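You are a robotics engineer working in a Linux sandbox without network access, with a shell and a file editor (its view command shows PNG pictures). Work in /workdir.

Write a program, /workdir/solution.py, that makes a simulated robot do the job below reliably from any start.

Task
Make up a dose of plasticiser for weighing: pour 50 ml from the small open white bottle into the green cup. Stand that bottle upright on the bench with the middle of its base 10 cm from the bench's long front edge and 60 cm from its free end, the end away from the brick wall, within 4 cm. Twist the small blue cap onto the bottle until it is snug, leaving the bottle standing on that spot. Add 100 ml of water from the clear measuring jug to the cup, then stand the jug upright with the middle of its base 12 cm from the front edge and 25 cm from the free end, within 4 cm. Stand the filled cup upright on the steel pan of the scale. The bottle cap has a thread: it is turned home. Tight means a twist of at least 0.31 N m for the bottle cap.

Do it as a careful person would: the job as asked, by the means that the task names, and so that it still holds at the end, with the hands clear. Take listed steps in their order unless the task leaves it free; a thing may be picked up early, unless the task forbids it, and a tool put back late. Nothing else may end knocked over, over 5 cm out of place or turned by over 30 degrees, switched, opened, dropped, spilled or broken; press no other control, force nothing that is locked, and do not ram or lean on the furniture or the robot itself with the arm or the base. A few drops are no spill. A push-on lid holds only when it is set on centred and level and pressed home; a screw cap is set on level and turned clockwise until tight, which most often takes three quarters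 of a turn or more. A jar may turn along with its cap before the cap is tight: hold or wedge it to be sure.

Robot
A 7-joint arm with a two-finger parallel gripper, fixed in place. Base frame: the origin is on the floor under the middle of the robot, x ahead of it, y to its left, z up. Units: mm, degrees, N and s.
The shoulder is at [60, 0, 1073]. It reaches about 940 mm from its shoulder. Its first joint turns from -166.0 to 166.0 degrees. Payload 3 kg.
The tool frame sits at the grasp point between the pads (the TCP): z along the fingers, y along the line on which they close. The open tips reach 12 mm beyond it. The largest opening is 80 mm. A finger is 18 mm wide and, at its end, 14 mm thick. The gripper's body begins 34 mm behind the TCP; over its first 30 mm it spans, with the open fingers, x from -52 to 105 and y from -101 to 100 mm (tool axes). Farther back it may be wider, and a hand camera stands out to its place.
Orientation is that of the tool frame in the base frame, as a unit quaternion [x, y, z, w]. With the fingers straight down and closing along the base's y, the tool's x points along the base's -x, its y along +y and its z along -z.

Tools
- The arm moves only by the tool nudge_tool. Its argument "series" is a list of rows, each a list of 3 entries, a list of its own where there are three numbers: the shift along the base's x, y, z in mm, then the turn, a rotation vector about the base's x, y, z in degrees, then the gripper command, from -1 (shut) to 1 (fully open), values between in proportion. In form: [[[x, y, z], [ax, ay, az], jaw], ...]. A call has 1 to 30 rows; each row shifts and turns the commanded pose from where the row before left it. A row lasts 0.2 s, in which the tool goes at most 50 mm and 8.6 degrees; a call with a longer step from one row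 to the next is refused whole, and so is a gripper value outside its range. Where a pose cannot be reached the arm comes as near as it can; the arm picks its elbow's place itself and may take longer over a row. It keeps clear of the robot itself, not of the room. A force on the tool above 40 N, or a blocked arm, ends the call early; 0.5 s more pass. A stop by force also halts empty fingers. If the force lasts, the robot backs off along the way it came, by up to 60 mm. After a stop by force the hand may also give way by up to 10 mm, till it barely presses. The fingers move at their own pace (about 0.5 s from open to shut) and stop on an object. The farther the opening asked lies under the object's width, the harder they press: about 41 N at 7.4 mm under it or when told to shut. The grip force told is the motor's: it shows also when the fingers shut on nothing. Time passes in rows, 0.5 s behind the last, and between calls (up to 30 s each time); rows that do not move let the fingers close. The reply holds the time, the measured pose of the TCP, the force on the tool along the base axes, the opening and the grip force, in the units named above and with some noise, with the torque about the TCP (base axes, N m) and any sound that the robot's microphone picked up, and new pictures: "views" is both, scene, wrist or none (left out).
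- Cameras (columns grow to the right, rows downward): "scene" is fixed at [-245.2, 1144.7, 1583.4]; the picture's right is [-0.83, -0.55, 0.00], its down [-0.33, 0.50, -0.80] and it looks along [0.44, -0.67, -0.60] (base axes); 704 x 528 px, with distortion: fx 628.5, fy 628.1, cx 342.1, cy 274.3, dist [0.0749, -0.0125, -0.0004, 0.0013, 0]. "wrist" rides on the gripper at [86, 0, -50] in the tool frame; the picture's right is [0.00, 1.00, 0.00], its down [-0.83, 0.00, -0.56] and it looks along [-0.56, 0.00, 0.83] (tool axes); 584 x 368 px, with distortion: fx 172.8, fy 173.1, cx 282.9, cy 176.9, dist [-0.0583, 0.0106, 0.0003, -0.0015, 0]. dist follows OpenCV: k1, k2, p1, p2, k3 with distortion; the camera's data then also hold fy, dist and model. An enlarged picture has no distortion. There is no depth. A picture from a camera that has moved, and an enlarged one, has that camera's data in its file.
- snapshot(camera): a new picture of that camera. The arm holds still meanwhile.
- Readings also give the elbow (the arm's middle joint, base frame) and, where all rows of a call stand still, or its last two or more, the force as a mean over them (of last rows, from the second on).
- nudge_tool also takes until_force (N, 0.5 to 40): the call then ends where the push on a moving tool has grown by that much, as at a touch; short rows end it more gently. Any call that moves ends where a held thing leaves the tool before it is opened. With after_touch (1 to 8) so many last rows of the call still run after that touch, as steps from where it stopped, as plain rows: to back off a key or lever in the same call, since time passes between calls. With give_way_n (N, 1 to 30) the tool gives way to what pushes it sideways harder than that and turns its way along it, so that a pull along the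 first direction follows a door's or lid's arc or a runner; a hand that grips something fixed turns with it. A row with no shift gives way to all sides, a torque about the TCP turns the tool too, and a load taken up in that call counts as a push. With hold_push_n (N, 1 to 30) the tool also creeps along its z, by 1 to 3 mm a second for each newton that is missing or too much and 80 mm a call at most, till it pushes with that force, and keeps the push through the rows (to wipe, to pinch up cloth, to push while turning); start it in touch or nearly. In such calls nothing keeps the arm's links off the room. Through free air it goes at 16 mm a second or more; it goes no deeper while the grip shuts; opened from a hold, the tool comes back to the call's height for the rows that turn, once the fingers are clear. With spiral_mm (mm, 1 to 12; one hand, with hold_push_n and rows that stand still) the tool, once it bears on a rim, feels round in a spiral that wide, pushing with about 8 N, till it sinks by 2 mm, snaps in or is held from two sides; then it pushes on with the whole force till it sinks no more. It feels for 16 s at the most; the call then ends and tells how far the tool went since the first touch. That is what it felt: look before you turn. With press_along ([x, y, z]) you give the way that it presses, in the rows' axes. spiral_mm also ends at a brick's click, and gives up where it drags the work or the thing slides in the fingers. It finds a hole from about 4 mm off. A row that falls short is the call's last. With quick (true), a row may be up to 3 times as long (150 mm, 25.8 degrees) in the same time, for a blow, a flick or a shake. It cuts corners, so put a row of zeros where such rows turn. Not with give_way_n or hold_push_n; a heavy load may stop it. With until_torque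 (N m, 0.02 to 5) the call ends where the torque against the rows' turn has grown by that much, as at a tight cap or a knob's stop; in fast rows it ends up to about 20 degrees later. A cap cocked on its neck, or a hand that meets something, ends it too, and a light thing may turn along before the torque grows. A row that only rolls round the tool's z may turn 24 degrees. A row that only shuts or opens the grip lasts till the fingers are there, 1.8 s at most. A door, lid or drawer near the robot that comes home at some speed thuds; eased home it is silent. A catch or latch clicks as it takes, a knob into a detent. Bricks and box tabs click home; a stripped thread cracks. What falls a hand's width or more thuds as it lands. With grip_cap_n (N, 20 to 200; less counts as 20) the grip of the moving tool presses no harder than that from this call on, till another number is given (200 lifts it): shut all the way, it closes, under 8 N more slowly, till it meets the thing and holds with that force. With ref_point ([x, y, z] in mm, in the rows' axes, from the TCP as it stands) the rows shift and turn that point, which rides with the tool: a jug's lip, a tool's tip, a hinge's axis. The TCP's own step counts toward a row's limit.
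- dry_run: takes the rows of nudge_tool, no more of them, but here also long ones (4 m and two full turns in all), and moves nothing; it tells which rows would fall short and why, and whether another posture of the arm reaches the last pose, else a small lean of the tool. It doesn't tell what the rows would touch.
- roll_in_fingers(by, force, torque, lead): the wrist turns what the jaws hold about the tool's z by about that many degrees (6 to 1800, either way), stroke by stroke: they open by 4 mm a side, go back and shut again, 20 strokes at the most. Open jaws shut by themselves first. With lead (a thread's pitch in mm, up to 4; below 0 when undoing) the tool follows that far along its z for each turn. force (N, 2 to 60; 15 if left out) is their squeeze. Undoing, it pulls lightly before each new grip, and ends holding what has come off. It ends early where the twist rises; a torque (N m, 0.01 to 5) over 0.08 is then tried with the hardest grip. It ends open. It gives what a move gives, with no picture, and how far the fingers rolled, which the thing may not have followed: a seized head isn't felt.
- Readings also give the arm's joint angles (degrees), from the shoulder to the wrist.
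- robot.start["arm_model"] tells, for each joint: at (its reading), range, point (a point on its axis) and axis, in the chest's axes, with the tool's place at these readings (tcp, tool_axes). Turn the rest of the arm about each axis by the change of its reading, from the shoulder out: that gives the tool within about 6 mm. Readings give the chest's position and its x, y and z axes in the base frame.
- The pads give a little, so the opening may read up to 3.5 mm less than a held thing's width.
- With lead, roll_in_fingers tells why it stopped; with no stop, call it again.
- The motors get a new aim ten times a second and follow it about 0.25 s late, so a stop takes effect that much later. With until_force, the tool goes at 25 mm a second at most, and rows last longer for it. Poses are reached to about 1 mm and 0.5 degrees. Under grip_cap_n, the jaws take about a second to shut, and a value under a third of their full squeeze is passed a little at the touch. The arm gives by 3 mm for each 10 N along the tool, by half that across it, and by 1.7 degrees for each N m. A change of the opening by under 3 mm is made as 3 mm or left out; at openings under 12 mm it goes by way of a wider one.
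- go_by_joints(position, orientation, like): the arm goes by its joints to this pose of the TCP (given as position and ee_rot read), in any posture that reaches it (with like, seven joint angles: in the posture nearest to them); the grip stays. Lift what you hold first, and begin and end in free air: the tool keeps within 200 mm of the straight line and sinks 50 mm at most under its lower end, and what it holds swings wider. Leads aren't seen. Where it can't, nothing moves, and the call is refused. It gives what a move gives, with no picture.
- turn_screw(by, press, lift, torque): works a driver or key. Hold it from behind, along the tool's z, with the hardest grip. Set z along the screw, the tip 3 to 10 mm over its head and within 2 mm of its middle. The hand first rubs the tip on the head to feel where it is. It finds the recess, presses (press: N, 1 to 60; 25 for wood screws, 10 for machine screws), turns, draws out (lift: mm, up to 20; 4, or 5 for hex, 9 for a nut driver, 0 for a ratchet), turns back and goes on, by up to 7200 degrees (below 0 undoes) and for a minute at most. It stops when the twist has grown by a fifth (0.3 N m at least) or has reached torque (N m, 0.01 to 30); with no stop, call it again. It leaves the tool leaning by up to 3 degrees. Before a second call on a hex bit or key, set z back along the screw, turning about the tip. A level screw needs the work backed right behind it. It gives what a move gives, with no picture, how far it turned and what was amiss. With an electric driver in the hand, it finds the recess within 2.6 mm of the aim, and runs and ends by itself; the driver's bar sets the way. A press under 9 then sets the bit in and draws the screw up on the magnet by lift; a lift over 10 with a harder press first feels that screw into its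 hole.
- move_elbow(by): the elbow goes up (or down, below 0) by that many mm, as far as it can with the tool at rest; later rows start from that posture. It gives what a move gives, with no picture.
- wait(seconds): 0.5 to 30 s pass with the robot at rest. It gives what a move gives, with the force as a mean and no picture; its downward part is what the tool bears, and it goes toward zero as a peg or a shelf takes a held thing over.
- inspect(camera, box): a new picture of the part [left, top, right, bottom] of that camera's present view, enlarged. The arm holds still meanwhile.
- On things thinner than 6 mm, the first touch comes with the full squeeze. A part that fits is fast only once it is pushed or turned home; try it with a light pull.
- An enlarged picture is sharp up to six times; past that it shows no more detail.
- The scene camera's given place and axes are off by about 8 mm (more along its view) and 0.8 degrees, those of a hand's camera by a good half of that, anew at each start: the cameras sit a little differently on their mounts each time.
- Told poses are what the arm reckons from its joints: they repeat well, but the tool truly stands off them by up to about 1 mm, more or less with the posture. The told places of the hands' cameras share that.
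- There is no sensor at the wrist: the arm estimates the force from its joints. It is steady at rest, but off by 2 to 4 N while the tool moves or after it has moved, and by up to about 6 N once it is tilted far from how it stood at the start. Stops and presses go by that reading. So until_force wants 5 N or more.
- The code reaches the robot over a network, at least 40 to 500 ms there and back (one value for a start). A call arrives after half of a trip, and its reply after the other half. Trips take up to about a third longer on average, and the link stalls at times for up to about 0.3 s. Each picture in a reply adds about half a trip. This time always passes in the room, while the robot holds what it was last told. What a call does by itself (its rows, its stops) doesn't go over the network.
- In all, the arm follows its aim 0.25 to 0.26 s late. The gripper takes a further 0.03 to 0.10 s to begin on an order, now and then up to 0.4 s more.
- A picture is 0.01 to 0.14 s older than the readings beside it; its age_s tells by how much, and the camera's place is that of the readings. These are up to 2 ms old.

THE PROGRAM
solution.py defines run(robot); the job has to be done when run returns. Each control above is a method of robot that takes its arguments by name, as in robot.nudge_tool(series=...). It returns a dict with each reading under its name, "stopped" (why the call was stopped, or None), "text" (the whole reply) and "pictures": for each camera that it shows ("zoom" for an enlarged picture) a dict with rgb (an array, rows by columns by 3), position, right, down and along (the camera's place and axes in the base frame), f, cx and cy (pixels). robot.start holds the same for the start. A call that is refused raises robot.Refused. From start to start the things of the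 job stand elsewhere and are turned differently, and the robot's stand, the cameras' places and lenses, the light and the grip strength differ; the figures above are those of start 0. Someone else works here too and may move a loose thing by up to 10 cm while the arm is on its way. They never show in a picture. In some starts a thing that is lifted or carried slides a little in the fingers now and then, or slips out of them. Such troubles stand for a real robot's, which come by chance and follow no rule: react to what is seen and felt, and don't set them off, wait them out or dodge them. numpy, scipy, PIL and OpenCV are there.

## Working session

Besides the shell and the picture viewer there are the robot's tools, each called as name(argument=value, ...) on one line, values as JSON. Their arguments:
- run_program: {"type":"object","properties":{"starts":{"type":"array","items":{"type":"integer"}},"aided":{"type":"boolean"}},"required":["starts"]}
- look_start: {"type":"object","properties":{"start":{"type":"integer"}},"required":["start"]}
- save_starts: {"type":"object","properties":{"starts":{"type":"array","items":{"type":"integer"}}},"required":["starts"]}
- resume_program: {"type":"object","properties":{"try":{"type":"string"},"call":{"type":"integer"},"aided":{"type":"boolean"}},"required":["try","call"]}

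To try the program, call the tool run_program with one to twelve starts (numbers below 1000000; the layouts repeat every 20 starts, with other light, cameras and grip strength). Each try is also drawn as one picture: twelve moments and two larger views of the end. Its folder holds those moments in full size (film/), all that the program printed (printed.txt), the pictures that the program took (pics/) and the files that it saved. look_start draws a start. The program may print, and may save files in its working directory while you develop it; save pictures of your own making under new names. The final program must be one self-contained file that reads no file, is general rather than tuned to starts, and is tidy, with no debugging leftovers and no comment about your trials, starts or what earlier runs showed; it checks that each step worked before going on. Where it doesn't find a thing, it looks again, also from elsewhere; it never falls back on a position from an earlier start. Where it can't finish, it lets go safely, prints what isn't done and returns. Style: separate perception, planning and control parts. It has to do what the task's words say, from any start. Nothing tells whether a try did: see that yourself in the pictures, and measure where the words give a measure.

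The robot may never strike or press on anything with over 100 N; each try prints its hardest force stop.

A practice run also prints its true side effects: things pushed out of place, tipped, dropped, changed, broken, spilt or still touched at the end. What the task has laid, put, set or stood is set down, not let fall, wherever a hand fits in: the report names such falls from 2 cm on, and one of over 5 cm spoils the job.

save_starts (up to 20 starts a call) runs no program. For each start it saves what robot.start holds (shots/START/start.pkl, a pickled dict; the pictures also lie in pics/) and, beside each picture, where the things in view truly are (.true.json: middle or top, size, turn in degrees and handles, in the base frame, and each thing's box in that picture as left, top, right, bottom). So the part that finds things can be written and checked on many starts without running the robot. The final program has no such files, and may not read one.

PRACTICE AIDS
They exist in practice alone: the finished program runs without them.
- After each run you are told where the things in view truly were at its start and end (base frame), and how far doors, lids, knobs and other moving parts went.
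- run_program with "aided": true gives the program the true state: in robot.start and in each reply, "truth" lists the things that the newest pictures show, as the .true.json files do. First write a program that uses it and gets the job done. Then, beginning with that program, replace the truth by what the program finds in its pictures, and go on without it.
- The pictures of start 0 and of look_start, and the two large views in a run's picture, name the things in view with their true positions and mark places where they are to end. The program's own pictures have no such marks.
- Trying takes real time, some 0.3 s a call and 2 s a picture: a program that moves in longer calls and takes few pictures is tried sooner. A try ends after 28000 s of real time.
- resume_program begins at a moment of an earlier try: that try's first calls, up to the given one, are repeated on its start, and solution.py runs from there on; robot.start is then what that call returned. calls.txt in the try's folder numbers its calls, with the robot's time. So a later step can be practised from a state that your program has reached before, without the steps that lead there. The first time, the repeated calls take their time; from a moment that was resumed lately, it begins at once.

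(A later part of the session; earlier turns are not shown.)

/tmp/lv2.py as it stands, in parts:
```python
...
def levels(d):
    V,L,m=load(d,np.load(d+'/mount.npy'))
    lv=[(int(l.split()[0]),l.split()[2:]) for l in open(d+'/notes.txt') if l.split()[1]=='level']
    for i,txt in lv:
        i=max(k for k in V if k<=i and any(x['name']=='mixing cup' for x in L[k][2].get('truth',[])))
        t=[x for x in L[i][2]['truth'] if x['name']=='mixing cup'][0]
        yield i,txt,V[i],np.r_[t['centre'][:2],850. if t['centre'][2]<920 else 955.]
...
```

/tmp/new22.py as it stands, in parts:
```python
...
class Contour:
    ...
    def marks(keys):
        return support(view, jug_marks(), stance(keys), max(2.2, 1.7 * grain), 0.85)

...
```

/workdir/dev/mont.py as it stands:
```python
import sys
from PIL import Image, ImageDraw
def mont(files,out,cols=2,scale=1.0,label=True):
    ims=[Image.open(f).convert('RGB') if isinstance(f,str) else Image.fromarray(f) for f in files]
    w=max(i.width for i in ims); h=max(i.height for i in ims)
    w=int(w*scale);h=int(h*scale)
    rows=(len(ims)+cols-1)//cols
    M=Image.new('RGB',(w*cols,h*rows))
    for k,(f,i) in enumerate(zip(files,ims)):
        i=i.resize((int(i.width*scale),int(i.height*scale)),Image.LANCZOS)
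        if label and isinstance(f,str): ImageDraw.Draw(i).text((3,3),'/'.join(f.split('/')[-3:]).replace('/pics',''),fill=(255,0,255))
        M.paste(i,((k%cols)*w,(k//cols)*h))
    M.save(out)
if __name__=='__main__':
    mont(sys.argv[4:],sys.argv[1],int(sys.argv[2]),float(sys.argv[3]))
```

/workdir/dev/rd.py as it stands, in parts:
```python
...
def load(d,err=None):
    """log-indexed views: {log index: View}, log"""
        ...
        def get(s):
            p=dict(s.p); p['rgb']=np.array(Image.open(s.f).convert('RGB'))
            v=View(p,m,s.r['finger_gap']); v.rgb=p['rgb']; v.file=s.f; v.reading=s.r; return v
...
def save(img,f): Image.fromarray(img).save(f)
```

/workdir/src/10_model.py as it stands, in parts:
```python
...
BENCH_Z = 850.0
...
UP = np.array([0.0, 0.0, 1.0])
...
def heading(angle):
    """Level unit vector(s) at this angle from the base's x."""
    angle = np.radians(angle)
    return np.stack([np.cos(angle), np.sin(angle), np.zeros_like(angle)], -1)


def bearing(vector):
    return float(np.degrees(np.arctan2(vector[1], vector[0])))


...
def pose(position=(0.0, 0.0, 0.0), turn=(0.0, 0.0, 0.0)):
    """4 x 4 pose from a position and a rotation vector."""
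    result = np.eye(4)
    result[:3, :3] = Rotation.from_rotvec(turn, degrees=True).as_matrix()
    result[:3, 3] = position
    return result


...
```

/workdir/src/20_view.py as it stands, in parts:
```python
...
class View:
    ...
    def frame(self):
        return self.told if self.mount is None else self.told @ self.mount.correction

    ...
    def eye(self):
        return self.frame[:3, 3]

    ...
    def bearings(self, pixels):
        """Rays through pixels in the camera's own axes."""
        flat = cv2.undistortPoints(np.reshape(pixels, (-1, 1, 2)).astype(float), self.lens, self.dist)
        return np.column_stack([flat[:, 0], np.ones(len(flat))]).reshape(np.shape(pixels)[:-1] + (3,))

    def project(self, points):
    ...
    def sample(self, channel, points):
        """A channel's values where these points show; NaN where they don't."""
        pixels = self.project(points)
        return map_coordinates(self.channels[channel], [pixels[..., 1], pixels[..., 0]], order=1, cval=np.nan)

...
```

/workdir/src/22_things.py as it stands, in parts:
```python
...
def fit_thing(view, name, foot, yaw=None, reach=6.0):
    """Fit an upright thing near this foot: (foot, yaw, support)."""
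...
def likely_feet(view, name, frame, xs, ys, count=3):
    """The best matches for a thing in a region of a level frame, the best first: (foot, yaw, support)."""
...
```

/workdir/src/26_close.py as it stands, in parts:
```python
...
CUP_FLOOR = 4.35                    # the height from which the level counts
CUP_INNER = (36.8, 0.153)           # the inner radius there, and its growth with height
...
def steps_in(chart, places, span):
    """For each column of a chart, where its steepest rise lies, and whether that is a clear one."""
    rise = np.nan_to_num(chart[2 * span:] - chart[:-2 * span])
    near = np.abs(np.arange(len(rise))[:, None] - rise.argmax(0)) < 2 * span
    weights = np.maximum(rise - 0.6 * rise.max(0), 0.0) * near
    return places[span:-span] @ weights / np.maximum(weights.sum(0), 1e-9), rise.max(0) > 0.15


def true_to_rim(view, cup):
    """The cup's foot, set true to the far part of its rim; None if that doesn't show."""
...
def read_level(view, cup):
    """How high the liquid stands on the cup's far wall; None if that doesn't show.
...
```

```bash
cd /workdir; grep -E "mouth|seated|twist|STOP|STEP|HEARD" runs/032_start67/notes.txt | cut -c1-150 | sed -n 1,200p | awk 'NR<25 || /STOP|STEP|HEARD|seated/ || NR%4==0'
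```

```text
26 STEP None t 28.8
97 STEP 53 ml t 201.8
107 STEP 22 mm off t 221.1
134 mouth [439.87 398.32] [ 0.23 -0.29] 0.84
136 mouth [439.08 398.78] [-0.56  0.17] 0.57
145 seated 1018.4 [-0.52  1.72]
153 twist 70.0 0.8 [440.2, 397.9, 1009.3] [-0.7, -0.6, 11.7] 0.01 -80.0 37.4
154 twist 70.0 0.9 [440.2, 398.1, 1008.4] [-1.3, 0.9, 11.8] 0.0 -10.4 37.4
155 twist 70.0 0.7 [439.9, 398.8, 1007.7] [2.0, 0.2, 11.2] -0.07 60.0 37.4
163 twist 70.0 0.5 [439.9, 397.8, 1010.1] [2.0, -1.7, 11.4] 0.14 -80.2 37.0
164 twist 70.0 0.1 [439.6, 398.6, 1010.0] [2.8, 0.2, 11.3] 0.08 -10.2 37.0
165 twist 70.0 0.0 [439.9, 398.5, 1010.0] [2.6, 0.5, 12.7] 0.09 59.8 37.0
171 twist 4.0 0.0 [439.0, 397.3, 1010.8] [1.8, -0.5, 0.8] 0.14 -145.4 36.8
172 twist 4.0 0.0 [438.9, 397.4, 1010.8] [2.6, 0.2, -0.3] 0.09 -141.5 36.8
173 twist 4.0 0.0 [438.8, 397.4, 1010.8] [-0.5, 0.0, 0.3] 0.05 -137.5 36.8
174 twist 4.0 0.0 [438.9, 397.4, 1010.8] [3.3, 1.1, 0.8] -0.03 -133.4 36.8
175 twist 4.0 0.0 [438.9, 397.4, 1010.8] [2.4, 1.1, -0.9] 0.05 -129.6 36.8
176 twist 4.0 0.0 [439.0, 397.3, 1010.8] [1.6, 0.4, 1.6] 0.09 -125.5 36.8
177 twist 4.0 0.0 [439.1, 397.2, 1010.8] [3.7, 0.5, -1.2] 0.04 -121.5 36.8
178 twist 4.0 0.0 [439.2, 397.1, 1010.8] [2.2, 1.7, -0.7] 0.01 -117.3 36.8
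179 twist 4.0 0.0 [439.2, 397.0, 1010.8] [1.8, 0.5, 0.1] 0.01 -113.6 36.8
180 twist 4.0 0.0 [439.3, 397.0, 1010.8] [-0.3, 3.8, -0.6] -0.02 -109.3 36.8
181 twist 4.0 0.0 [439.2, 397.0, 1010.8] [0.0, 1.9, -1.9] 0.05 -105.7 36.8
182 twist 4.0 0.0 [439.1, 397.1, 1010.8] [2.0, -0.6, -0.2] 0.07 -101.4 36.8
189 STOP stopped in row 3: the force on the tool passed its limit at 40 N (the readings are from af [2.5, 1.5, 0.6]
194 twist 4.0 None [438.4, 397.6, 1010.7] [-1.0, 0.7, -1.1] 0.0 -149.4 36.5
201 STOP stopped in row 2: the force on the tool passed its limit at 40 N (the readings are from af [1.8, 1.0, 2.4]
212 STOP stopped in row 2: the force on the tool passed its limit at 40 N (the readings are from af [1.3, 0.1, 2.5]
217 twist 4.0 None [438.3, 397.9, 1010.9] [0.9, 1.8, -0.7] 0.08 -150.1 36.5
222 STOP stopped in row 3: the force on the tool passed its limit at 40 N (the readings are from af [2.7, 0.6, 2.9]
234 twist 4.0 0.0 [439.1, 399.4, 1010.4] [0.2, -1.6, 35.8] 0.29 -142.2 36.5
239 STOP stopped in row 2: the force on the tool passed its limit at 41 N (the readings are from af [1.2, -1.1, -0.1]
247 STOP stopped in row 3: the force on the tool passed its limit at 40 N (the readings are from af [2.2, 0.5, 1.6]
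258 STOP stopped in row 2: the force on the tool passed its limit at 42 N (the readings are from af [3.0, -1.0, 0.9]
272 twist 4.0 0.1 [440.6, 400.7, 1010.3] [3.8, 0.7, 35.0] 0.27 -137.9 36.5
276 twist 4.0 0.0 [440.7, 399.5, 1010.0] [3.4, 0.7, 35.8] 0.18 -122.4 36.5
280 twist 4.0 0.0 [440.5, 400.1, 1009.9] [4.8, 2.1, 34.0] 0.28 -106.1 36.5
284 twist 4.0 0.0 [440.9, 399.9, 1009.6] [4.7, 1.0, 32.6] 0.26 -90.4 36.5
288 twist 4.0 0.0 [440.6, 399.8, 1009.5] [1.6, 0.8, 30.3] 0.34 -74.7 36.5
291 STOP stopped in row 2: the force on the tool passed its limit at 40 N (the readings are from af [0.0, 0.5, 1.4]
299 STOP stopped in row 3: the held thing left the tool; the commanded pose is now the measured one [2.1, 3.0, -1.2]
363 twist 4.0 0.0 [435.5, 401.1, 1011.2] [1.3, 1.2, -1.4] -0.03 -137.5 37.2
367 twist 4.0 -0.1 [435.7, 400.8, 1011.3] [1.0, 1.6, -3.0] -0.03 -121.8 37.2
371 twist 4.0 0.0 [435.2, 401.3, 1011.3] [0.9, 2.3, -3.9] 0.01 -106.0 37.2
379 twist 4.0 0.5 [436.0, 402.4, 1010.2] [-2.8, -0.4, 35.4] 0.1 -90.5 37.2
383 twist 4.0 0.0 [437.6, 402.1, 1009.8] [3.3, 2.3, 36.5] 0.33 -75.7 37.2
387 twist 4.0 0.0 [437.5, 402.3, 1009.8] [2.6, 0.4, 36.5] 0.27 -60.0 37.2
391 twist 4.0 0.0 [437.7, 402.1, 1009.8] [2.0, 0.1, 35.5] 0.32 -44.5 37.2
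395 twist 4.0 0.0 [438.0, 402.3, 1009.8] [1.9, 1.0, 35.8] 0.28 -28.6 37.2
402 STEP 0.35 N m, 17 mm off t 629.8
470 STEP 98 ml t 796.8
481 STEP 3 mm off t 818.5
506 STEP 42 mm from the pan's middle t 862.1
513 STEP bottle 17 mm off, jug 3 mm off t 872.0
```

```bash
cd /workdir; grep -n -E "level" runs/032_start60/notes.txt; grep -n -E "inspect" runs/032_start60/calls.txt | awk -F: '{print $2}' | cut -c1-80 | sed -n '8,40p'; ls runs/032_start60/pics/*zoom.png | sed 's/.*\///' | tr '\n' ' '
```

```text
13:47 level 4.35 0.0
17:54 level 4.35 0.0
21:61 level 4.35 0.0
25:68 level 10.14 25.2
30:76 level 10.13 25.2
34:83 level 12.59 36.3
38:90 level 15.07 47.7
43:98 level 15.15 48.0
106:237 level 15.05 47.6
110:244 level 15.18 48.2
114:251 level 13.15 38.8
126:279 level 12.64 36.5
137:309 level 12.63 36.5
147:337 level 12.54 36.1
157:365 level 12.59 36.3
24 31.3 s inspect
26 32.6 s inspect
29 37.4 s inspect
36 47.2 s inspect
38 49.8 s inspect
47 67.8 s inspect
54 90.7 s inspect
61 114.2 s inspect
68 137.9 s inspect
76 162.0 s inspect
83 185.0 s inspect
90 201.8 s inspect
98 219.3 s inspect
108 238.7 s inspect
113 247.5 s inspect
121 259.0 s inspect
123 261.0 s inspect
127 265.9 s inspect
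137 288.2 s inspect
139 294.2 s inspect
140 294.5 s inspect
218 413.9 s inspect
221 418.9 s inspect
226 426.6 s inspect
228 428.7 s inspect
237 444.1 s inspect
244 466.8 s inspect
251 490.0 s inspect
263 510.1 s inspect
268 517.1 s inspect
270 519.2 s inspect
279 534.3 s inspect
292 556.8 s inspect
003_zoom.png 004_zoom.png 009_zoom.png 011_zoom.png 019_zoom.png 021_zoom.png 022_zoom.png 029_zoom.png 031_zoom.png 035_zoom.png 043_zoom.png 046_zoom.png 057_zoom.png 068_zoom.png 077_zoom.png 087_zoom.png 097_zoom.png 106_zoom.png 115_zoom.png 124_zoom.png 136_zoom.png 141_zoom.png 150_zoom.png 152_zoom.png 157_zoom.png 168_zoom.png 170_zoom.png 171_zoom.png 255_zoom.png 259_zoom.png 264_zoom.png 266_zoom.png 276_zoom.png 283_zoom.png 291_zoom.png 304_zoom.png 309_zoom.png 311_zoom.png 321_zoom.png 335_zoom.png 341_zoom.png 343_zoom.png 353_zoom.png 365_zoom.png 371_zoom.png 373_zoom.png 382_zoom.png 395_zoom.png 400_zoom.png 402_zoom.png 411_zoom.png 
```

```bash
cd /workdir; P=runs/032_start60/pics; python3 dev/mont.py /tmp/m.png 2 0.9 $P/276_zoom.png $P/283_zoom.png $P/291_zoom.png $P/321_zoom.png
```

```text
(no output)
```

View /tmp/m.png

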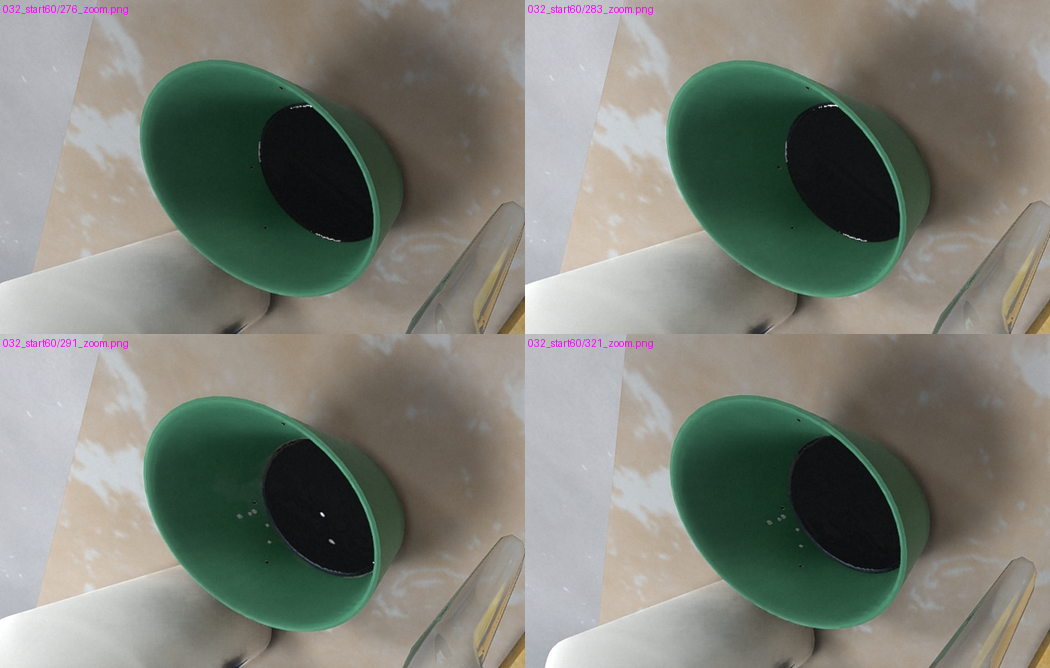

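```bash
cd /workdir; python3 - <<'EOF'
from PIL import Image
import numpy as np
P='runs/032_start60/pics/'
ims=[]
for n in ('283','291','321','353'):
    im=Image.open(P+n+'_zoom.png').convert('RGB').crop((230,70,470,310)).resize((600,600),Image.LANCZOS)
    a=(np.asarray(im)/255.)**0.55*255
    ims.append(a.astype('uint8'))
Image.fromarray(np.vstack([np.hstack(ims[:2]),np.hstack(ims[2:])])).save('/tmp/m.png')
EOF
```

```text
(no output)
```

View /tmp/m.png

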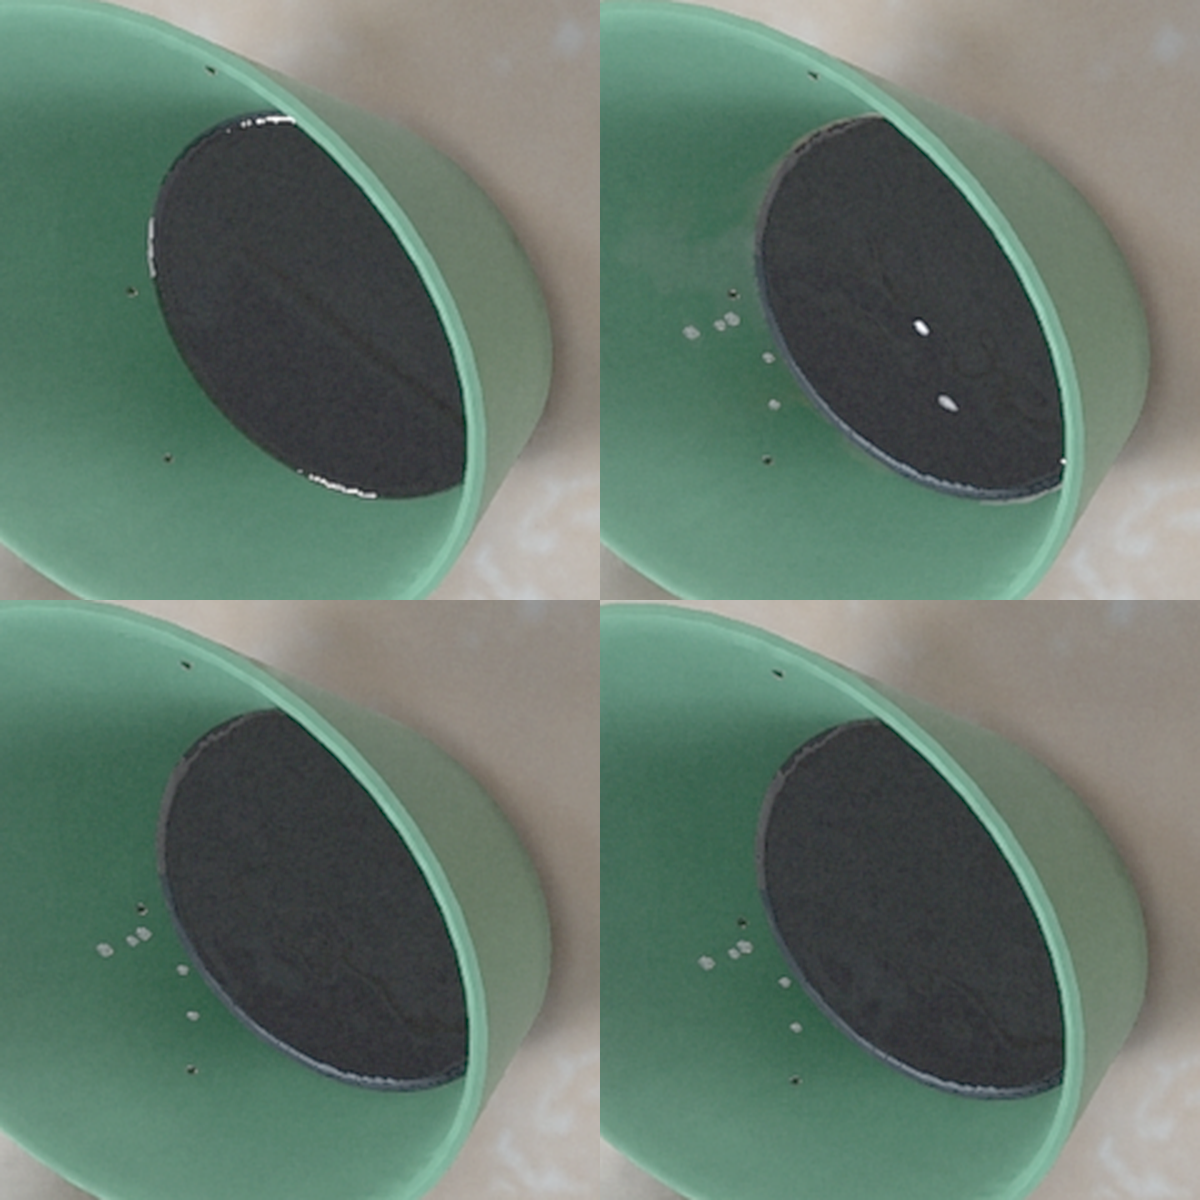

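```bash
cd /workdir; cat dev/rd.py | head -40; cat dev/lib.py | head -40; sed -n 1,110p src/20_view.py
```

```text
from data import *
def load(d,err=None):
    """log-indexed views: {log index: View}, log"""
    L=pickle.load(open(d+'/log.pkl','rb')); files=sorted(glob.glob(d+'/pics/*.png'))
    m=Mount(np.linalg.inv(tool_of(L[0][2]))@camera_pose(L[0][2]['cams']['wrist']) if 'wrist' in L[0][2]['cams'] else WRIST_CAMERA)
    if err is not None: m.error=np.array(err,float); m.correction=pose(m.error[:3],m.error[3:])
    out={}; k=0; last=None
    class Lazy:
        def __init__(s,f,p,r): s.f,s.p,s.r=f,p,r
        def get(s):
            p=dict(s.p); p['rgb']=np.array(Image.open(s.f).convert('RGB'))
            v=View(p,m,s.r['finger_gap']); v.rgb=p['rgb']; v.file=s.f; v.reading=s.r; return v
    for i,(n,kw,r) in enumerate(L):
        if 'position' in r: last=r
        for c in sorted(r['cams']):
            f=files[k]; k+=1
            if c!='scene': out[i]=Lazy(f,r['cams'][c],last)
    return out,L,m
def draw(v,pts,img=None,col=(255,0,0),scale=2):
    if img is None: img=cv2.resize(v.rgb,None,fx=scale,fy=scale,interpolation=cv2.INTER_CUBIC)
    px=(v.project(np.asarray(pts))+0.5)*scale-0.5
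    for x,y in px.reshape(-1,2): cv2.circle(img,(int(round(x)),int(round(y))),1,col,-1)
    return img
def save(img,f): Image.fromarray(img).save(f)
import glob
for _f in sorted(glob.glob('/workdir/src/*.py')): exec(compile(open(_f).read(),_f,'exec'))


# ======================================================================================
# Perception
# ======================================================================================

OFF_PICTURE = -100.0
FINGER_DISTANCE = 85.0              # from the hand's camera: nearer things are not hidden by the hand


def camera_pose(picture):
    return aimed_pose(picture["position"], picture["along"], np.array(picture["right"], float))


class View:
    """A picture with its camera. The pictures of the hand's camera share one mount."""

    def __init__(self, picture, mount=None, gap=0.0):
        self.told = camera_pose(picture)
        self.mount = mount
        self.lens = np.array([[picture["f"], 0.0, picture["cx"]],
                              [0.0, picture.get("fy", picture["f"]), picture["cy"]], [0.0, 0.0, 1.0]])
        self.dist = np.array(picture.get("dist", np.zeros(5)), float)
        self.levels = np.log(cv2.GaussianBlur(picture["rgb"].astype(np.float32), (0, 0), 0.7) + 8.0)
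        self.flows = {}
        levels = self.levels.copy()
        self.hidden = np.zeros(levels.shape[:2], bool) if mount is None else self.hand_mask(levels.shape, gap)
        levels[self.hidden] = np.nan
        red, green, blue = np.moveaxis(levels, 2, 0)
        self.channels = {"light": (red + green + blue) / 3.0, "pale": blue, "tan": red - blue,
                         "white": 2.0 * blue - red,
                         "green": np.minimum(green - red, 2.0 * (green - blue) + 0.3),
                         "blue": np.minimum(blue - red, 2.0 * (blue - green) + 0.1)}

    @property
    def frame(self):
        return self.told if self.mount is None else self.told @ self.mount.correction

    @property
    def tool(self):
        """The tool's pose that goes with a picture of the hand's camera."""
        return self.told @ np.linalg.inv(self.mount.in_tool)

    @property
    def eye(self):
        return self.frame[:3, 3]

    @property
    def doubt(self):
        """How far off, in mm, an edge may show as long as the camera's mount is not known."""
        return 0.0 if self.mount is not None and self.mount.links else 3.5

    def grain(self, point):
        """How many mm a pixel spans at a point."""
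        return float(np.linalg.norm(point - self.eye)) / self.lens[0, 0]

    def hand_mask(self, shape, gap):
        """The pixels that the fingers and the palm may cover."""
        columns, rows = np.meshgrid(np.arange(0, shape[1], 4) + 1.5, np.arange(0, shape[0], 4) + 1.5)
        camera = self.mount.in_tool
        rays = self.bearings(np.dstack([columns, rows])) @ camera[:3, :3].T
        hit = np.zeros(rows.shape, bool)
        for side in (-1.0, 1.0):
            for low, high in (((-14, gap / 2 - 5, -18), (15, gap / 2 + 22, 17)),
                              ((-16, gap / 2 - 3, -50), (18, gap / 2 + 32, -12)),
                              ((-35, 0, -110), (37, 110, -35))):
                spans = (np.array([low, high]) * [1.0, side, 1.0] - camera[:3, 3])[:, None, None] / (rays + 1e-9)
                hit |= np.maximum(spans.min(0).max(-1), 0.0) < spans.max(0).min(-1)
        return np.kron(hit, np.ones((4, 4), bool))[:shape[0], :shape[1]]

    def without(self, mask):
        """This view with some pixels blanked out."""
        view = copy.copy(self)
        view.hidden = self.hidden | (mask > 0)
        view.channels = {key: np.where(view.hidden, np.nan, channel) for key, channel in self.channels.items()}
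        return view

    def without_green(self):
        return self.without(cv2.dilate((self.channels["green"] > 0.22).astype(np.uint8), np.ones((7, 7), np.uint8)))

    def without_thing(self, name, frame):
        """This view but for where a thing in this pose shows."""
        mask = np.zeros(self.hidden.shape, np.uint8)
        rings = [self.project(carried(frame, circle(radius + 2.0, 36) + height * UP)) for radius, height in OUTLINE[name]]
        for pair in zip(rings, rings[1:]):
            pixels = np.vstack(pair)
            pixels = pixels[(pixels != OFF_PICTURE).any(1)]
            if len(pixels) > 2:
                cv2.fillConvexPoly(mask, cv2.convexHull(pixels.round().astype(np.int32)), 1)
        return self.without(mask)

    def bearings(self, pixels):
        """Rays through pixels in the camera's own axes."""
        flat = cv2.undistortPoints(np.reshape(pixels, (-1, 1, 2)).astype(float), self.lens, self.dist)
        return np.column_stack([flat[:, 0], np.ones(len(flat))]).reshape(np.shape(pixels)[:-1] + (3,))

    def project(self, points):
        local = (points - self.eye) @ self.frame[:3, :3]
        depth = np.maximum(local[..., 2], 1e-3)
        x, y = local[..., 0] / depth, local[..., 1] / depth
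        r2 = np.minimum(x * x + y * y, 6.0)
        k1, k2, p1, p2, k3 = self.dist
        gain = 1.0 + r2 * (k1 + r2 * (k2 + r2 * k3))
        x, y = (x * gain + 2 * p1 * x * y + p2 * (r2 + 2 * x * x), y * gain + p1 * (r2 + 2 * y * y) + 2 * p2 * x * y)
        pixels = np.stack([x, y], -1) * np.diag(self.lens)[:2] + self.lens[:2, 2]
        return np.where((r2 < 6.0)[..., None] & (local[..., 2:] > 1.0), pixels, OFF_PICTURE)

    def sample(self, channel, points):
        """A channel's values where these points show; NaN where they don't."""
        pixels = self.project(points)
```

```bash
cd /workdir/dev; cat data.py | head -30; cat > /tmp/lv_set.py <<'EOF'
import sys; sys.path.insert(0,'/workdir/dev')
from rd import *
import os
out=[]
for d in sorted(glob.glob('/workdir/runs/0[23]*_start*')):
    if not os.path.exists(d+'/notes.txt') or not os.path.exists(d+'/mount.npy'): continue
    notes=[l.split() for l in open(d+'/notes.txt')]
    lv=[(int(n[0]),n[2]) for n in notes if len(n)>2 and n[1]=='level']
    if not lv: continue
    try: V,L,m=load(d,np.load(d+'/mount.npy'))
    except Exception as e: print(d,'skip',e); continue
    foot=None; k=0
    for i,l in lv:
        if i not in V: continue
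        v=V[i].get()
        ok=False
        if foot is not None:
            f,_,r=fit_thing(v,'cup',foot,None,12.); ok=r>0.5
        if not ok:
            ray=v.bearings(np.array([[292.,184.]]))[0]@v.frame[:3,:3].T
            p=v.eye+ray*(BENCH_Z+42-v.eye[2])/ray[2]
            fs=likely_feet(v,'cup',pose(BENCH_Z*UP),np.arange(p[0]-60,p[0]+60,2.),np.arange(p[1]-60,p[1]+60,2.))
            f,_,r=fit_thing(v,'cup',fs[0][0],None,12.)
        if r<0.4: print(d,i,'nofit',r); continue
        foot=f; c=true_to_rim(v,f)
        if c is None: continue
        ways,heights=heading(bearing(c-v.eye)+np.arange(-50.,50.1,1.)),np.arange(CUP_FLOOR-6.,70.,0.1)
        wall=c+(CUP_INNER[0]+CUP_INNER[1]*(heights-CUP_FLOOR))[:,None,None]*ways+heights[:,None,None]*UP
        px=v.project(wall)
        rgb=np.dstack([map_coordinates(v.rgb[...,j].astype(float),[px[...,1],px[...,0]],order=1) for j in range(3)])
        out.append(dict(run=d.split('/')[-1],i=i,old=l,file=v.file,cup=f,rgb=rgb.astype('float32'),green=v.sample('green',wall),light=v.sample('light',wall),heights=heights,now=read_level(v,f))); k+=1
    print(d,k)
pickle.dump(out,open('/tmp/levels.pkl','wb'))
EOF
python3 /tmp/lv_set.py 2>&1 | tail -40
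```

```text
import sys,glob,pickle,json; sys.path.insert(0,'/workdir/dev')
from world import *
from PIL import Image
def pic(f):
    d=json.load(open(f.replace('.png','.json'))); d['rgb']=np.array(Image.open(f).convert('RGB')); return d
def run_data(d):
    L=pickle.load(open(d+'/log.pkl','rb'))
    files=sorted(glob.glob(d+'/pics/*.png'))
    out=[]; last=None; k=0
    order=[f for f in files]
    for n,kw,r in L:
        if 'position' in r: last=r
        for c in sorted(r['cams']):
            f=order[k]; k+=1
            assert f.endswith(c+'.png'),(f,c)
            p=dict(r['cams'][c]); p['rgb']=np.array(Image.open(f).convert('RGB')); out.append((c,f,p,last,r.get('truth')))
    return out
def tool_of(r): return pose(r['position'],Rotation.from_quat(r['ee_rot']).as_rotvec(degrees=True))
def all_truth(D):
    t={}
    for x in D[::-1]:
        for y in x[4] or []: t[y['name']]=y
    return t
SURVEYS=sorted(glob.glob('/workdir/runs/01[34]_*'))
def views_of(d,mount=None):
    D=run_data(d); out=[]
    for c,f,p,r,t in D:
        v=View(p) if c=='scene' else View(p,mount,tool_of(r),r['finger_gap'])
        v.kind=c; v.file=f; v.rgb=p['rgb']; out.append(v)
    return out,scene_from(all_truth(D))
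/workdir/runs/031_start48 699 nofit 0.27941979860004623
/workdir/runs/031_start48 745 nofit 0.27771813122194206
/workdir/runs/031_start48 752 nofit 0.10274881556414175
/workdir/runs/031_start48 759 nofit 0.14262954394022623
/workdir/runs/031_start48 766 nofit 0.2947791939351096
/workdir/runs/031_start48 773 nofit 0.1880864143371582
/workdir/runs/031_start48 780 nofit 0.30727193014962334
/workdir/runs/031_start48 788 nofit 0.16007818673786364
/workdir/runs/031_start48 820 nofit 0.31949413523954506
/workdir/runs/031_start48 827 nofit 0.2315821511404855
/workdir/runs/031_start48 835 nofit 0.2968200047810872
/workdir/runs/031_start48 843 nofit 0.23601923566876035
/workdir/runs/031_start48 850 nofit 0.23415361751209607
/workdir/runs/031_start48 857 nofit 0.1346052885055542
/workdir/runs/031_start48 864 nofit 0.2333125201138583
/workdir/runs/031_start48 872 nofit 0.2610554261641069
/workdir/runs/031_start48 880 nofit 0.2147678908179788
/workdir/runs/031_start48 887 nofit 0.256962978478634
/workdir/runs/031_start48 895 nofit 0.1474295924691593
/workdir/runs/031_start48 902 nofit 0.15921324842116413
/workdir/runs/031_start48 910 nofit 0.2861649484345407
/workdir/runs/031_start48 917 nofit 0.32693376402924024
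/workdir/runs/031_start48 924 nofit 0.26445661891590466
/workdir/runs/031_start48 931 nofit 0.29621406131320527
/workdir/runs/031_start48 938 nofit 0.2822985793604995
/workdir/runs/031_start48 945 nofit 0.28199063814603365
/workdir/runs/031_start48 952 nofit 0.28123962517940637
/workdir/runs/031_start48 960 nofit 0.27021986065488873
/workdir/runs/031_start48 967 nofit 0.2589854327115146
/workdir/runs/031_start48 975 nofit 0.2587762685922476
/workdir/runs/031_start48 983 nofit 0.2632698939396785
/workdir/runs/031_start48 991 nofit 0.2821583381065956
/workdir/runs/031_start48 24
/workdir/runs/031_start51 16
/workdir/runs/031_start52 15
/workdir/runs/031_start53 32
/workdir/runs/032_start60 15
/workdir/runs/032_start67 16
/workdir/runs/032_start69 17
/workdir/runs/032_start74 18
```

```bash
cd /workdir; cat > /tmp/lv_show.py <<'EOF'
import pickle,sys,numpy as np,cv2
from PIL import Image,ImageDraw
D=pickle.load(open('/tmp/levels.pkl','rb'))
def tile(d,marks):
    h=d['heights']; c=d['now'] or 10
    if len(marks)>1 and marks[1]: c=marks[1]
    i=int((c-h[0])*10); lo=max(i-60,0); a=d['rgb'][lo:lo+120]
    a=(np.clip(a/255,0,1)**0.5*255).astype('uint8')
    a=cv2.resize(a,(200,120),interpolation=cv2.INTER_CUBIC)[::-1].copy()
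    im=Image.fromarray(a); dr=ImageDraw.Draw(im)
    for m,col in zip(marks,((255,0,0),(255,255,0),(0,255,255))):
        if m: y=119-((m-h[lo])*10); dr.line([(0,y),(10,y)],fill=col); dr.line([(190,y),(199,y)],fill=col)
    dr.text((14,1),f"{d['run'][4:].replace('start','')}:{d['i']} "+' '.join(f'{m:.1f}' for m in marks if m),fill=(255,255,255))
    return im
def sheet(items,out,cols=6):
    rows=(len(items)+cols-1)//cols; M=Image.new('RGB',(cols*202,rows*122))
    for k,t in enumerate(items): M.paste(t,((k%cols)*202,(k//cols)*122))
    M.save(out)
if __name__=='__main__':
    import collections; print(collections.Counter(d['run'] for d in D))
    S=[d for d in D if d['now'] and d['now']>5 and d['run'][:3]=='032']
    sheet([tile(d,[d['now']]) for d in S],'/tmp/m.png')
EOF
python3 /tmp/lv_show.py
```

```text
Counter({'030_start48': 52, '029_start2': 40, '029_start30': 38, '031_start53': 32, '027_start21': 27, '031_start48': 24, '030_start30': 19, '032_start74': 18, '032_start69': 17, '031_start51': 16, '032_start67': 16, '030_start42': 15, '031_start52': 15, '032_start60': 15, '030_start43': 14, '030_start44': 14})
```

View /tmp/m.png

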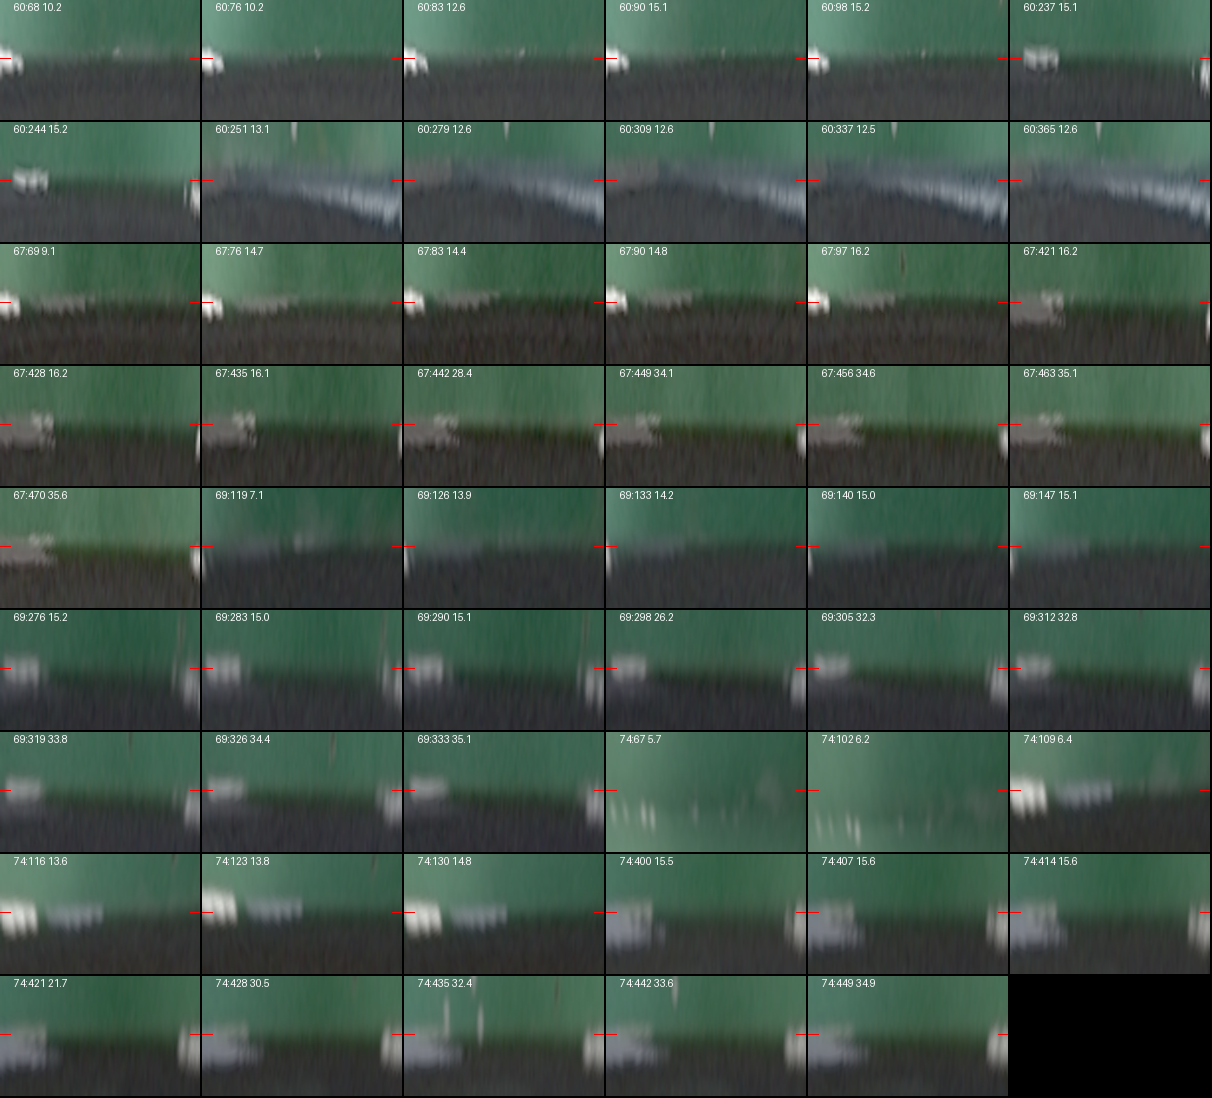

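```bash
cd /workdir; cat > /tmp/lv_cmp.py <<'EOF'
import sys; sys.path.insert(0,'/workdir/dev')
from lib import *
import pickle
D=pickle.load(open('/tmp/levels.pkl','rb'))
last=None
for d in D:
    g=d['green'][:,::2]; ok=np.isfinite(g).all(0); g=g[:,ok]; h=d['heights']
    if g.shape[1]<20: continue
    lv,cl=steps_in(g,h,15)
    d['rough']=np.median(lv[cl]) if cl.mean()>0.4 else None
    if d['run']!=last: print(); print(d['run'],end=': '); last=d['run']; prev=None
    if d['rough'] and d['now'] and (prev is None or abs(d['now']-prev)>0.25): print(f"{d['now']:.1f}({d['rough']-d['now']:+.1f})",end=' '); prev=d['now']
pickle.dump(D,open('/tmp/levels.pkl','wb'))
EOF
python3 /tmp/lv_cmp.py
```

```text
027_start21: 5.4(+0.0) 6.1(+0.0) 6.8(+1.1) 9.2(+0.3) 10.3(+0.8) 13.5(-0.2) 15.9(-0.3) 16.4(-0.4) 24.0(-0.5) 31.5(-0.6) 32.6(-0.5) 34.5(-0.6) 
029_start2: 6.9(-0.3) 9.9(-1.1) 9.6(-0.9) 9.9(-1.0) 11.4(-1.0) 12.1(-1.1) 13.8(-1.2) 14.4(-1.3) 15.9(-1.3) 18.3(-1.3) 18.7(-1.6) 20.3(-1.5) 21.4(-1.6) 22.4(-1.5) 22.9(-1.7) 23.4(-1.6) 24.6(-1.6) 25.5(-1.7) 26.0(-1.9) 27.1(-1.7) 28.3(-1.8) 29.0(-1.6) 
029_start30: 7.4(+0.0) 7.9(+0.6) 
030_start30: 4.3(+0.0) 11.3(+0.7) 11.9(+0.4) 11.6(+0.4) 12.3(+0.4) 16.2(+0.4) 16.0(+0.1) 16.8(-0.4) 31.7(-0.1) 33.4(-0.1) 34.6(-0.3) 35.6(-0.4) 
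030_start42: 6.7(+0.1) 12.7(-0.2) 14.4(-0.6) 15.5(-0.9) 26.5(+0.3) 33.0(-0.4) 34.1(-0.3) 34.9(-0.4) 35.9(-0.4) 
030_start43: 10.8(-0.5) 11.6(-0.7) 15.2(-0.7) 14.7(-0.1) 28.3(-0.1) 32.6(-0.2) 33.3(+0.0) 34.3(-0.0) 35.1(-0.2) 
030_start44: 8.7(-0.1) 13.5(-0.0) 15.4(-0.7) 15.1(-1.8) 15.5(-2.0) 22.5(-1.3) 31.0(-1.6) 33.7(-1.7) 34.0(-1.7) 34.9(-1.6) 
030_start48: 8.8(+0.5) 8.5(+0.6) 40.6(+0.0) 46.0(+0.0) 53.7(-0.3) 56.1(-0.3) 56.4(-0.3) 57.1(-0.3) 
031_start48: 34.2(-2.3) 30.9(-1.5) 68.8(-1.2) 53.5(+0.0) 68.8(-1.1) 15.3(+0.7) 15.0(+0.2) 15.5(-0.1) 15.2(+0.5) 14.9(+0.6) 16.1(-0.3) 15.2(+0.6) 53.3(+0.0) 52.8(+0.0) 52.1(+0.0) 41.7(+0.0) 
031_start51: 8.5(+0.4) 12.6(+0.5) 14.4(+0.2) 15.2(+0.2) 14.6(+0.3) 26.8(+0.4) 32.4(-0.1) 33.1(-0.2) 34.0(-0.3) 34.7(-0.4) 
031_start52: 9.0(+0.6) 14.0(+0.6) 14.7(+0.3) 15.9(+0.3) 19.6(-0.9) 33.1(+0.2) 34.0(-0.2) 35.5(-0.6) 
031_start53: 4.8(+0.0) 7.7(+0.4) 11.6(+0.1) 15.1(-0.2) 15.5(-0.4) 18.7(+1.1) 34.5(+0.1) 35.0(-0.5) 
032_start60: 10.2(+0.7) 12.6(+0.3) 15.1(+0.1) 13.1(+1.6) 12.6(+2.0) 
032_start67: 9.1(+0.5) 14.7(+0.3) 14.4(+0.4) 14.8(+0.4) 16.2(+0.2) 28.4(-0.0) 34.1(-0.5) 34.6(-0.6) 35.1(-0.6) 35.6(-0.5) 
032_start69: 7.1(+0.8) 13.9(+0.6) 14.2(+0.1) 15.0(+0.0) 26.2(-0.1) 32.3(-0.5) 32.8(-0.8) 33.8(-0.7) 34.4(-0.6) 35.1(-0.6) 
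032_start74: 5.7(+0.0) 6.2(+0.0) 13.6(+0.3) 14.8(-0.2) 15.5(-0.3) 21.7(-0.4) 30.5(-0.4) 32.4(-0.4) 33.6(-0.6) 34.9(-0.6) 
```

```bash
cd /workdir; cat > /tmp/s2.py <<'EOF'
import sys; sys.path.insert(0,'/tmp')
from lv_show import *
S=[];last=None
for d in D:
    if d['run'] in ('031_start53','031_start52','031_start51','030_start30','027_start21','030_start42','030_start44','030_start43') and d['now'] and d['now']>14:
        if last is None or abs(d['now']-last)>0.3: S.append(d); last=d['now']
print(len(S)); sheet([tile(d,[d['now']]) for d in S],'/tmp/m.png')
EOF
python3 /tmp/s2.py
```

```text
53
```

View /tmp/m.png

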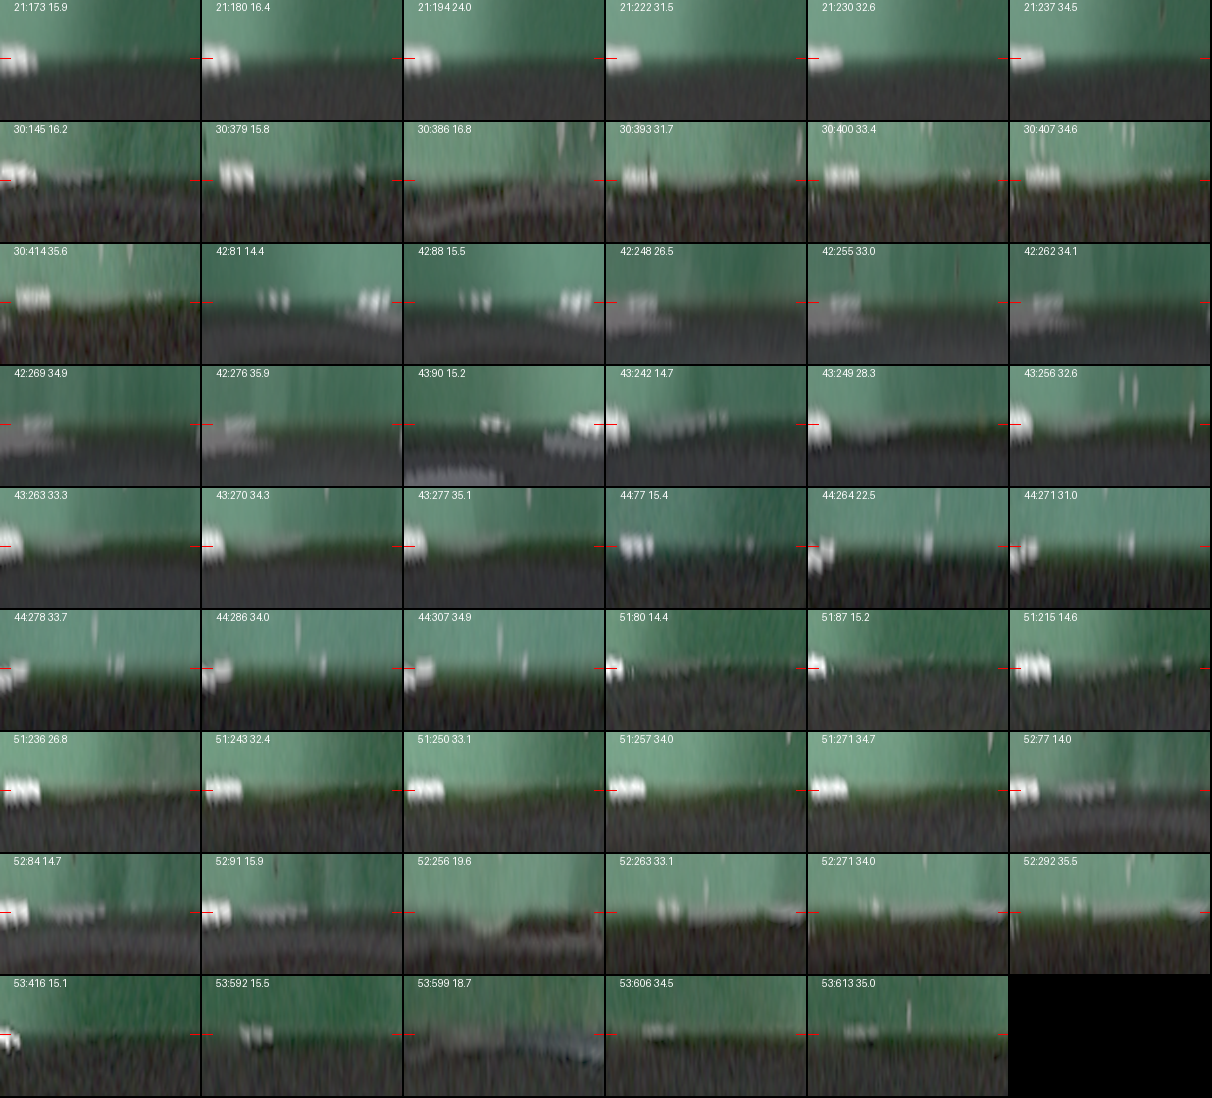

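```bash
cd /workdir; for s in 74 69; do echo == $s; grep -E "close" runs/032_start$s/notes.txt | head -3; grep -E "twist|STOP" runs/032_start$s/notes.txt | awk '{gsub(/[\[\],]/,""); if($2=="STOP") printf "STOP "; else if($3=="70.0") printf "[70:%s] ",$4; else printf "%s/%s/%s ", substr($7,3),int($10+0.5),$11}'; echo; done
```

```text
== 74
40 close bottle True 69.8 24.8
90 close bottle True 68.8 24.8
163 close cap True 37.4 25.4
[70:0.6] [70:0.8] [70:1.0] [70:0.8] [70:0.0] [70:0.1] 11.3/1/0.01 11.3/1/-0.07 11.3/0/0.02 11.3/0/0.01 11.4/1/0.05 11.3/1/0.03 11.3/1/0.09 11.3/1/0.11 11.3/1/0.09 11.3/0/0.07 11.3/1/0.14 11.3/1/0.16 11.3/1/0.06 11.3/1/0.07 10.4/36/0.23 10.3/37/0.25 10.3/37/0.37 10.2/37/0.31 10.2/37/0.35 10.2/36/0.37 10.1/36/0.35 10.1/36/0.32 10.1/36/0.31 10.1/36/0.32 10.1/36/0.36 10.1/36/0.32 10.1/35/0.36 10.2/35/0.35 10.2/35/0.35 10.2/37/0.26 10.2/36/0.28 10.2/36/0.36 10.2/36/0.33 10.2/37/0.37 10.2/35/0.29 10.2/36/0.35 10.2/36/0.31 10.2/36/0.29 10.2/36/0.3 10.2/36/0.35 10.2/35/0.32 10.2/35/0.28 10.2/35/0.26 10.2/35/0.35 10.2/35/0.39 10.2/35/0.28 10.1/34/0.27 10.1/34/0.23 10.1/34/0.27 10.1/34/0.24 10.1/34/0.2 10.1/34/0.25 10.1/34/0.22 10.1/35/0.26 10.0/35/0.31 10.0/36/0.22 10.1/38/0.27 10.1/38/0.28 10.1/38/0.31 10.1/37/0.28 10.1/36/0.29 10.1/37/0.35 10.0/37/0.31 10.0/38/0.31 10.0/37/0.46 10.0/37/0.43 10.0/37/0.39 10.0/37/0.26 [70:0.0] 11.5/1/0.08 11.4/0/0.12 11.5/0/0.05 11.4/0/0.04 11.3/0/0.01 11.4/0/0.02 11.5/1/-0.03 11.5/1/0.0 11.6/1/0.06 11.7/1/0.04 11.7/0/-0.05 11.7/1/-0.02 11.7/0/-0.06 11.6/1/0.02 STOP 11.0/2/0.01 10.1/37/0.25 10.1/37/0.38 10.1/37/0.27 10.1/37/0.37 10.3/37/0.31 10.3/37/0.39 10.3/37/0.38 10.3/37/0.29 10.3/37/0.23 10.3/36/0.27 10.3/37/0.29 10.3/37/0.25 10.3/37/0.29 10.3/36/0.21 10.3/36/0.21 10.3/37/0.3 10.3/38/0.32 10.3/38/0.25 10.2/38/0.34 10.1/36/0.36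 10.2/37/0.31 10.1/37/0.32 10.1/37/0.24 10.1/37/0.31 10.0/37/0.41 10.0/37/0.4 10.0/36/0.37 10.0/37/0.38 10.0/36/0.35 10.0/36/0.35 10.0/36/0.36 10.0/37/0.31 10.0/37/0.28 10.0/37/0.33 10.0/37/0.36 10.0/37/0.35 
== 69
94 close bottle True 69.0 21.2
180 close cap True 36.7 21.2
272 close jug True 4.2 20.9
[70:0.9] [70:0.8] [70:1.0] [70:0.5] [70:0.2] [70:0.1] 10.5/0/0.02 10.6/0/0.01 10.6/0/0.02 10.4/0/0.1 10.5/0/0.05 10.4/-1/0.0 10.5/0/0.01 10.5/0/-0.07 10.5/0/-0.11 10.6/0/0.02 10.5/0/0.11 10.5/0/-0.03 10.5/0/-0.02 10.5/0/0.02 09.6/37/0.17 09.8/35/0.11 09.7/35/0.18 09.5/35/0.28 09.4/34/0.17 09.5/34/0.3 09.4/33/0.27 09.5/33/0.4 09.3/37/0.22 09.2/33/0.14 09.1/32/0.28 09.1/37/0.34 09.0/37/0.41 09.0/37/0.39 09.0/37/0.38 08.9/38/0.48 09.0/36/0.36 08.9/37/0.4 
```

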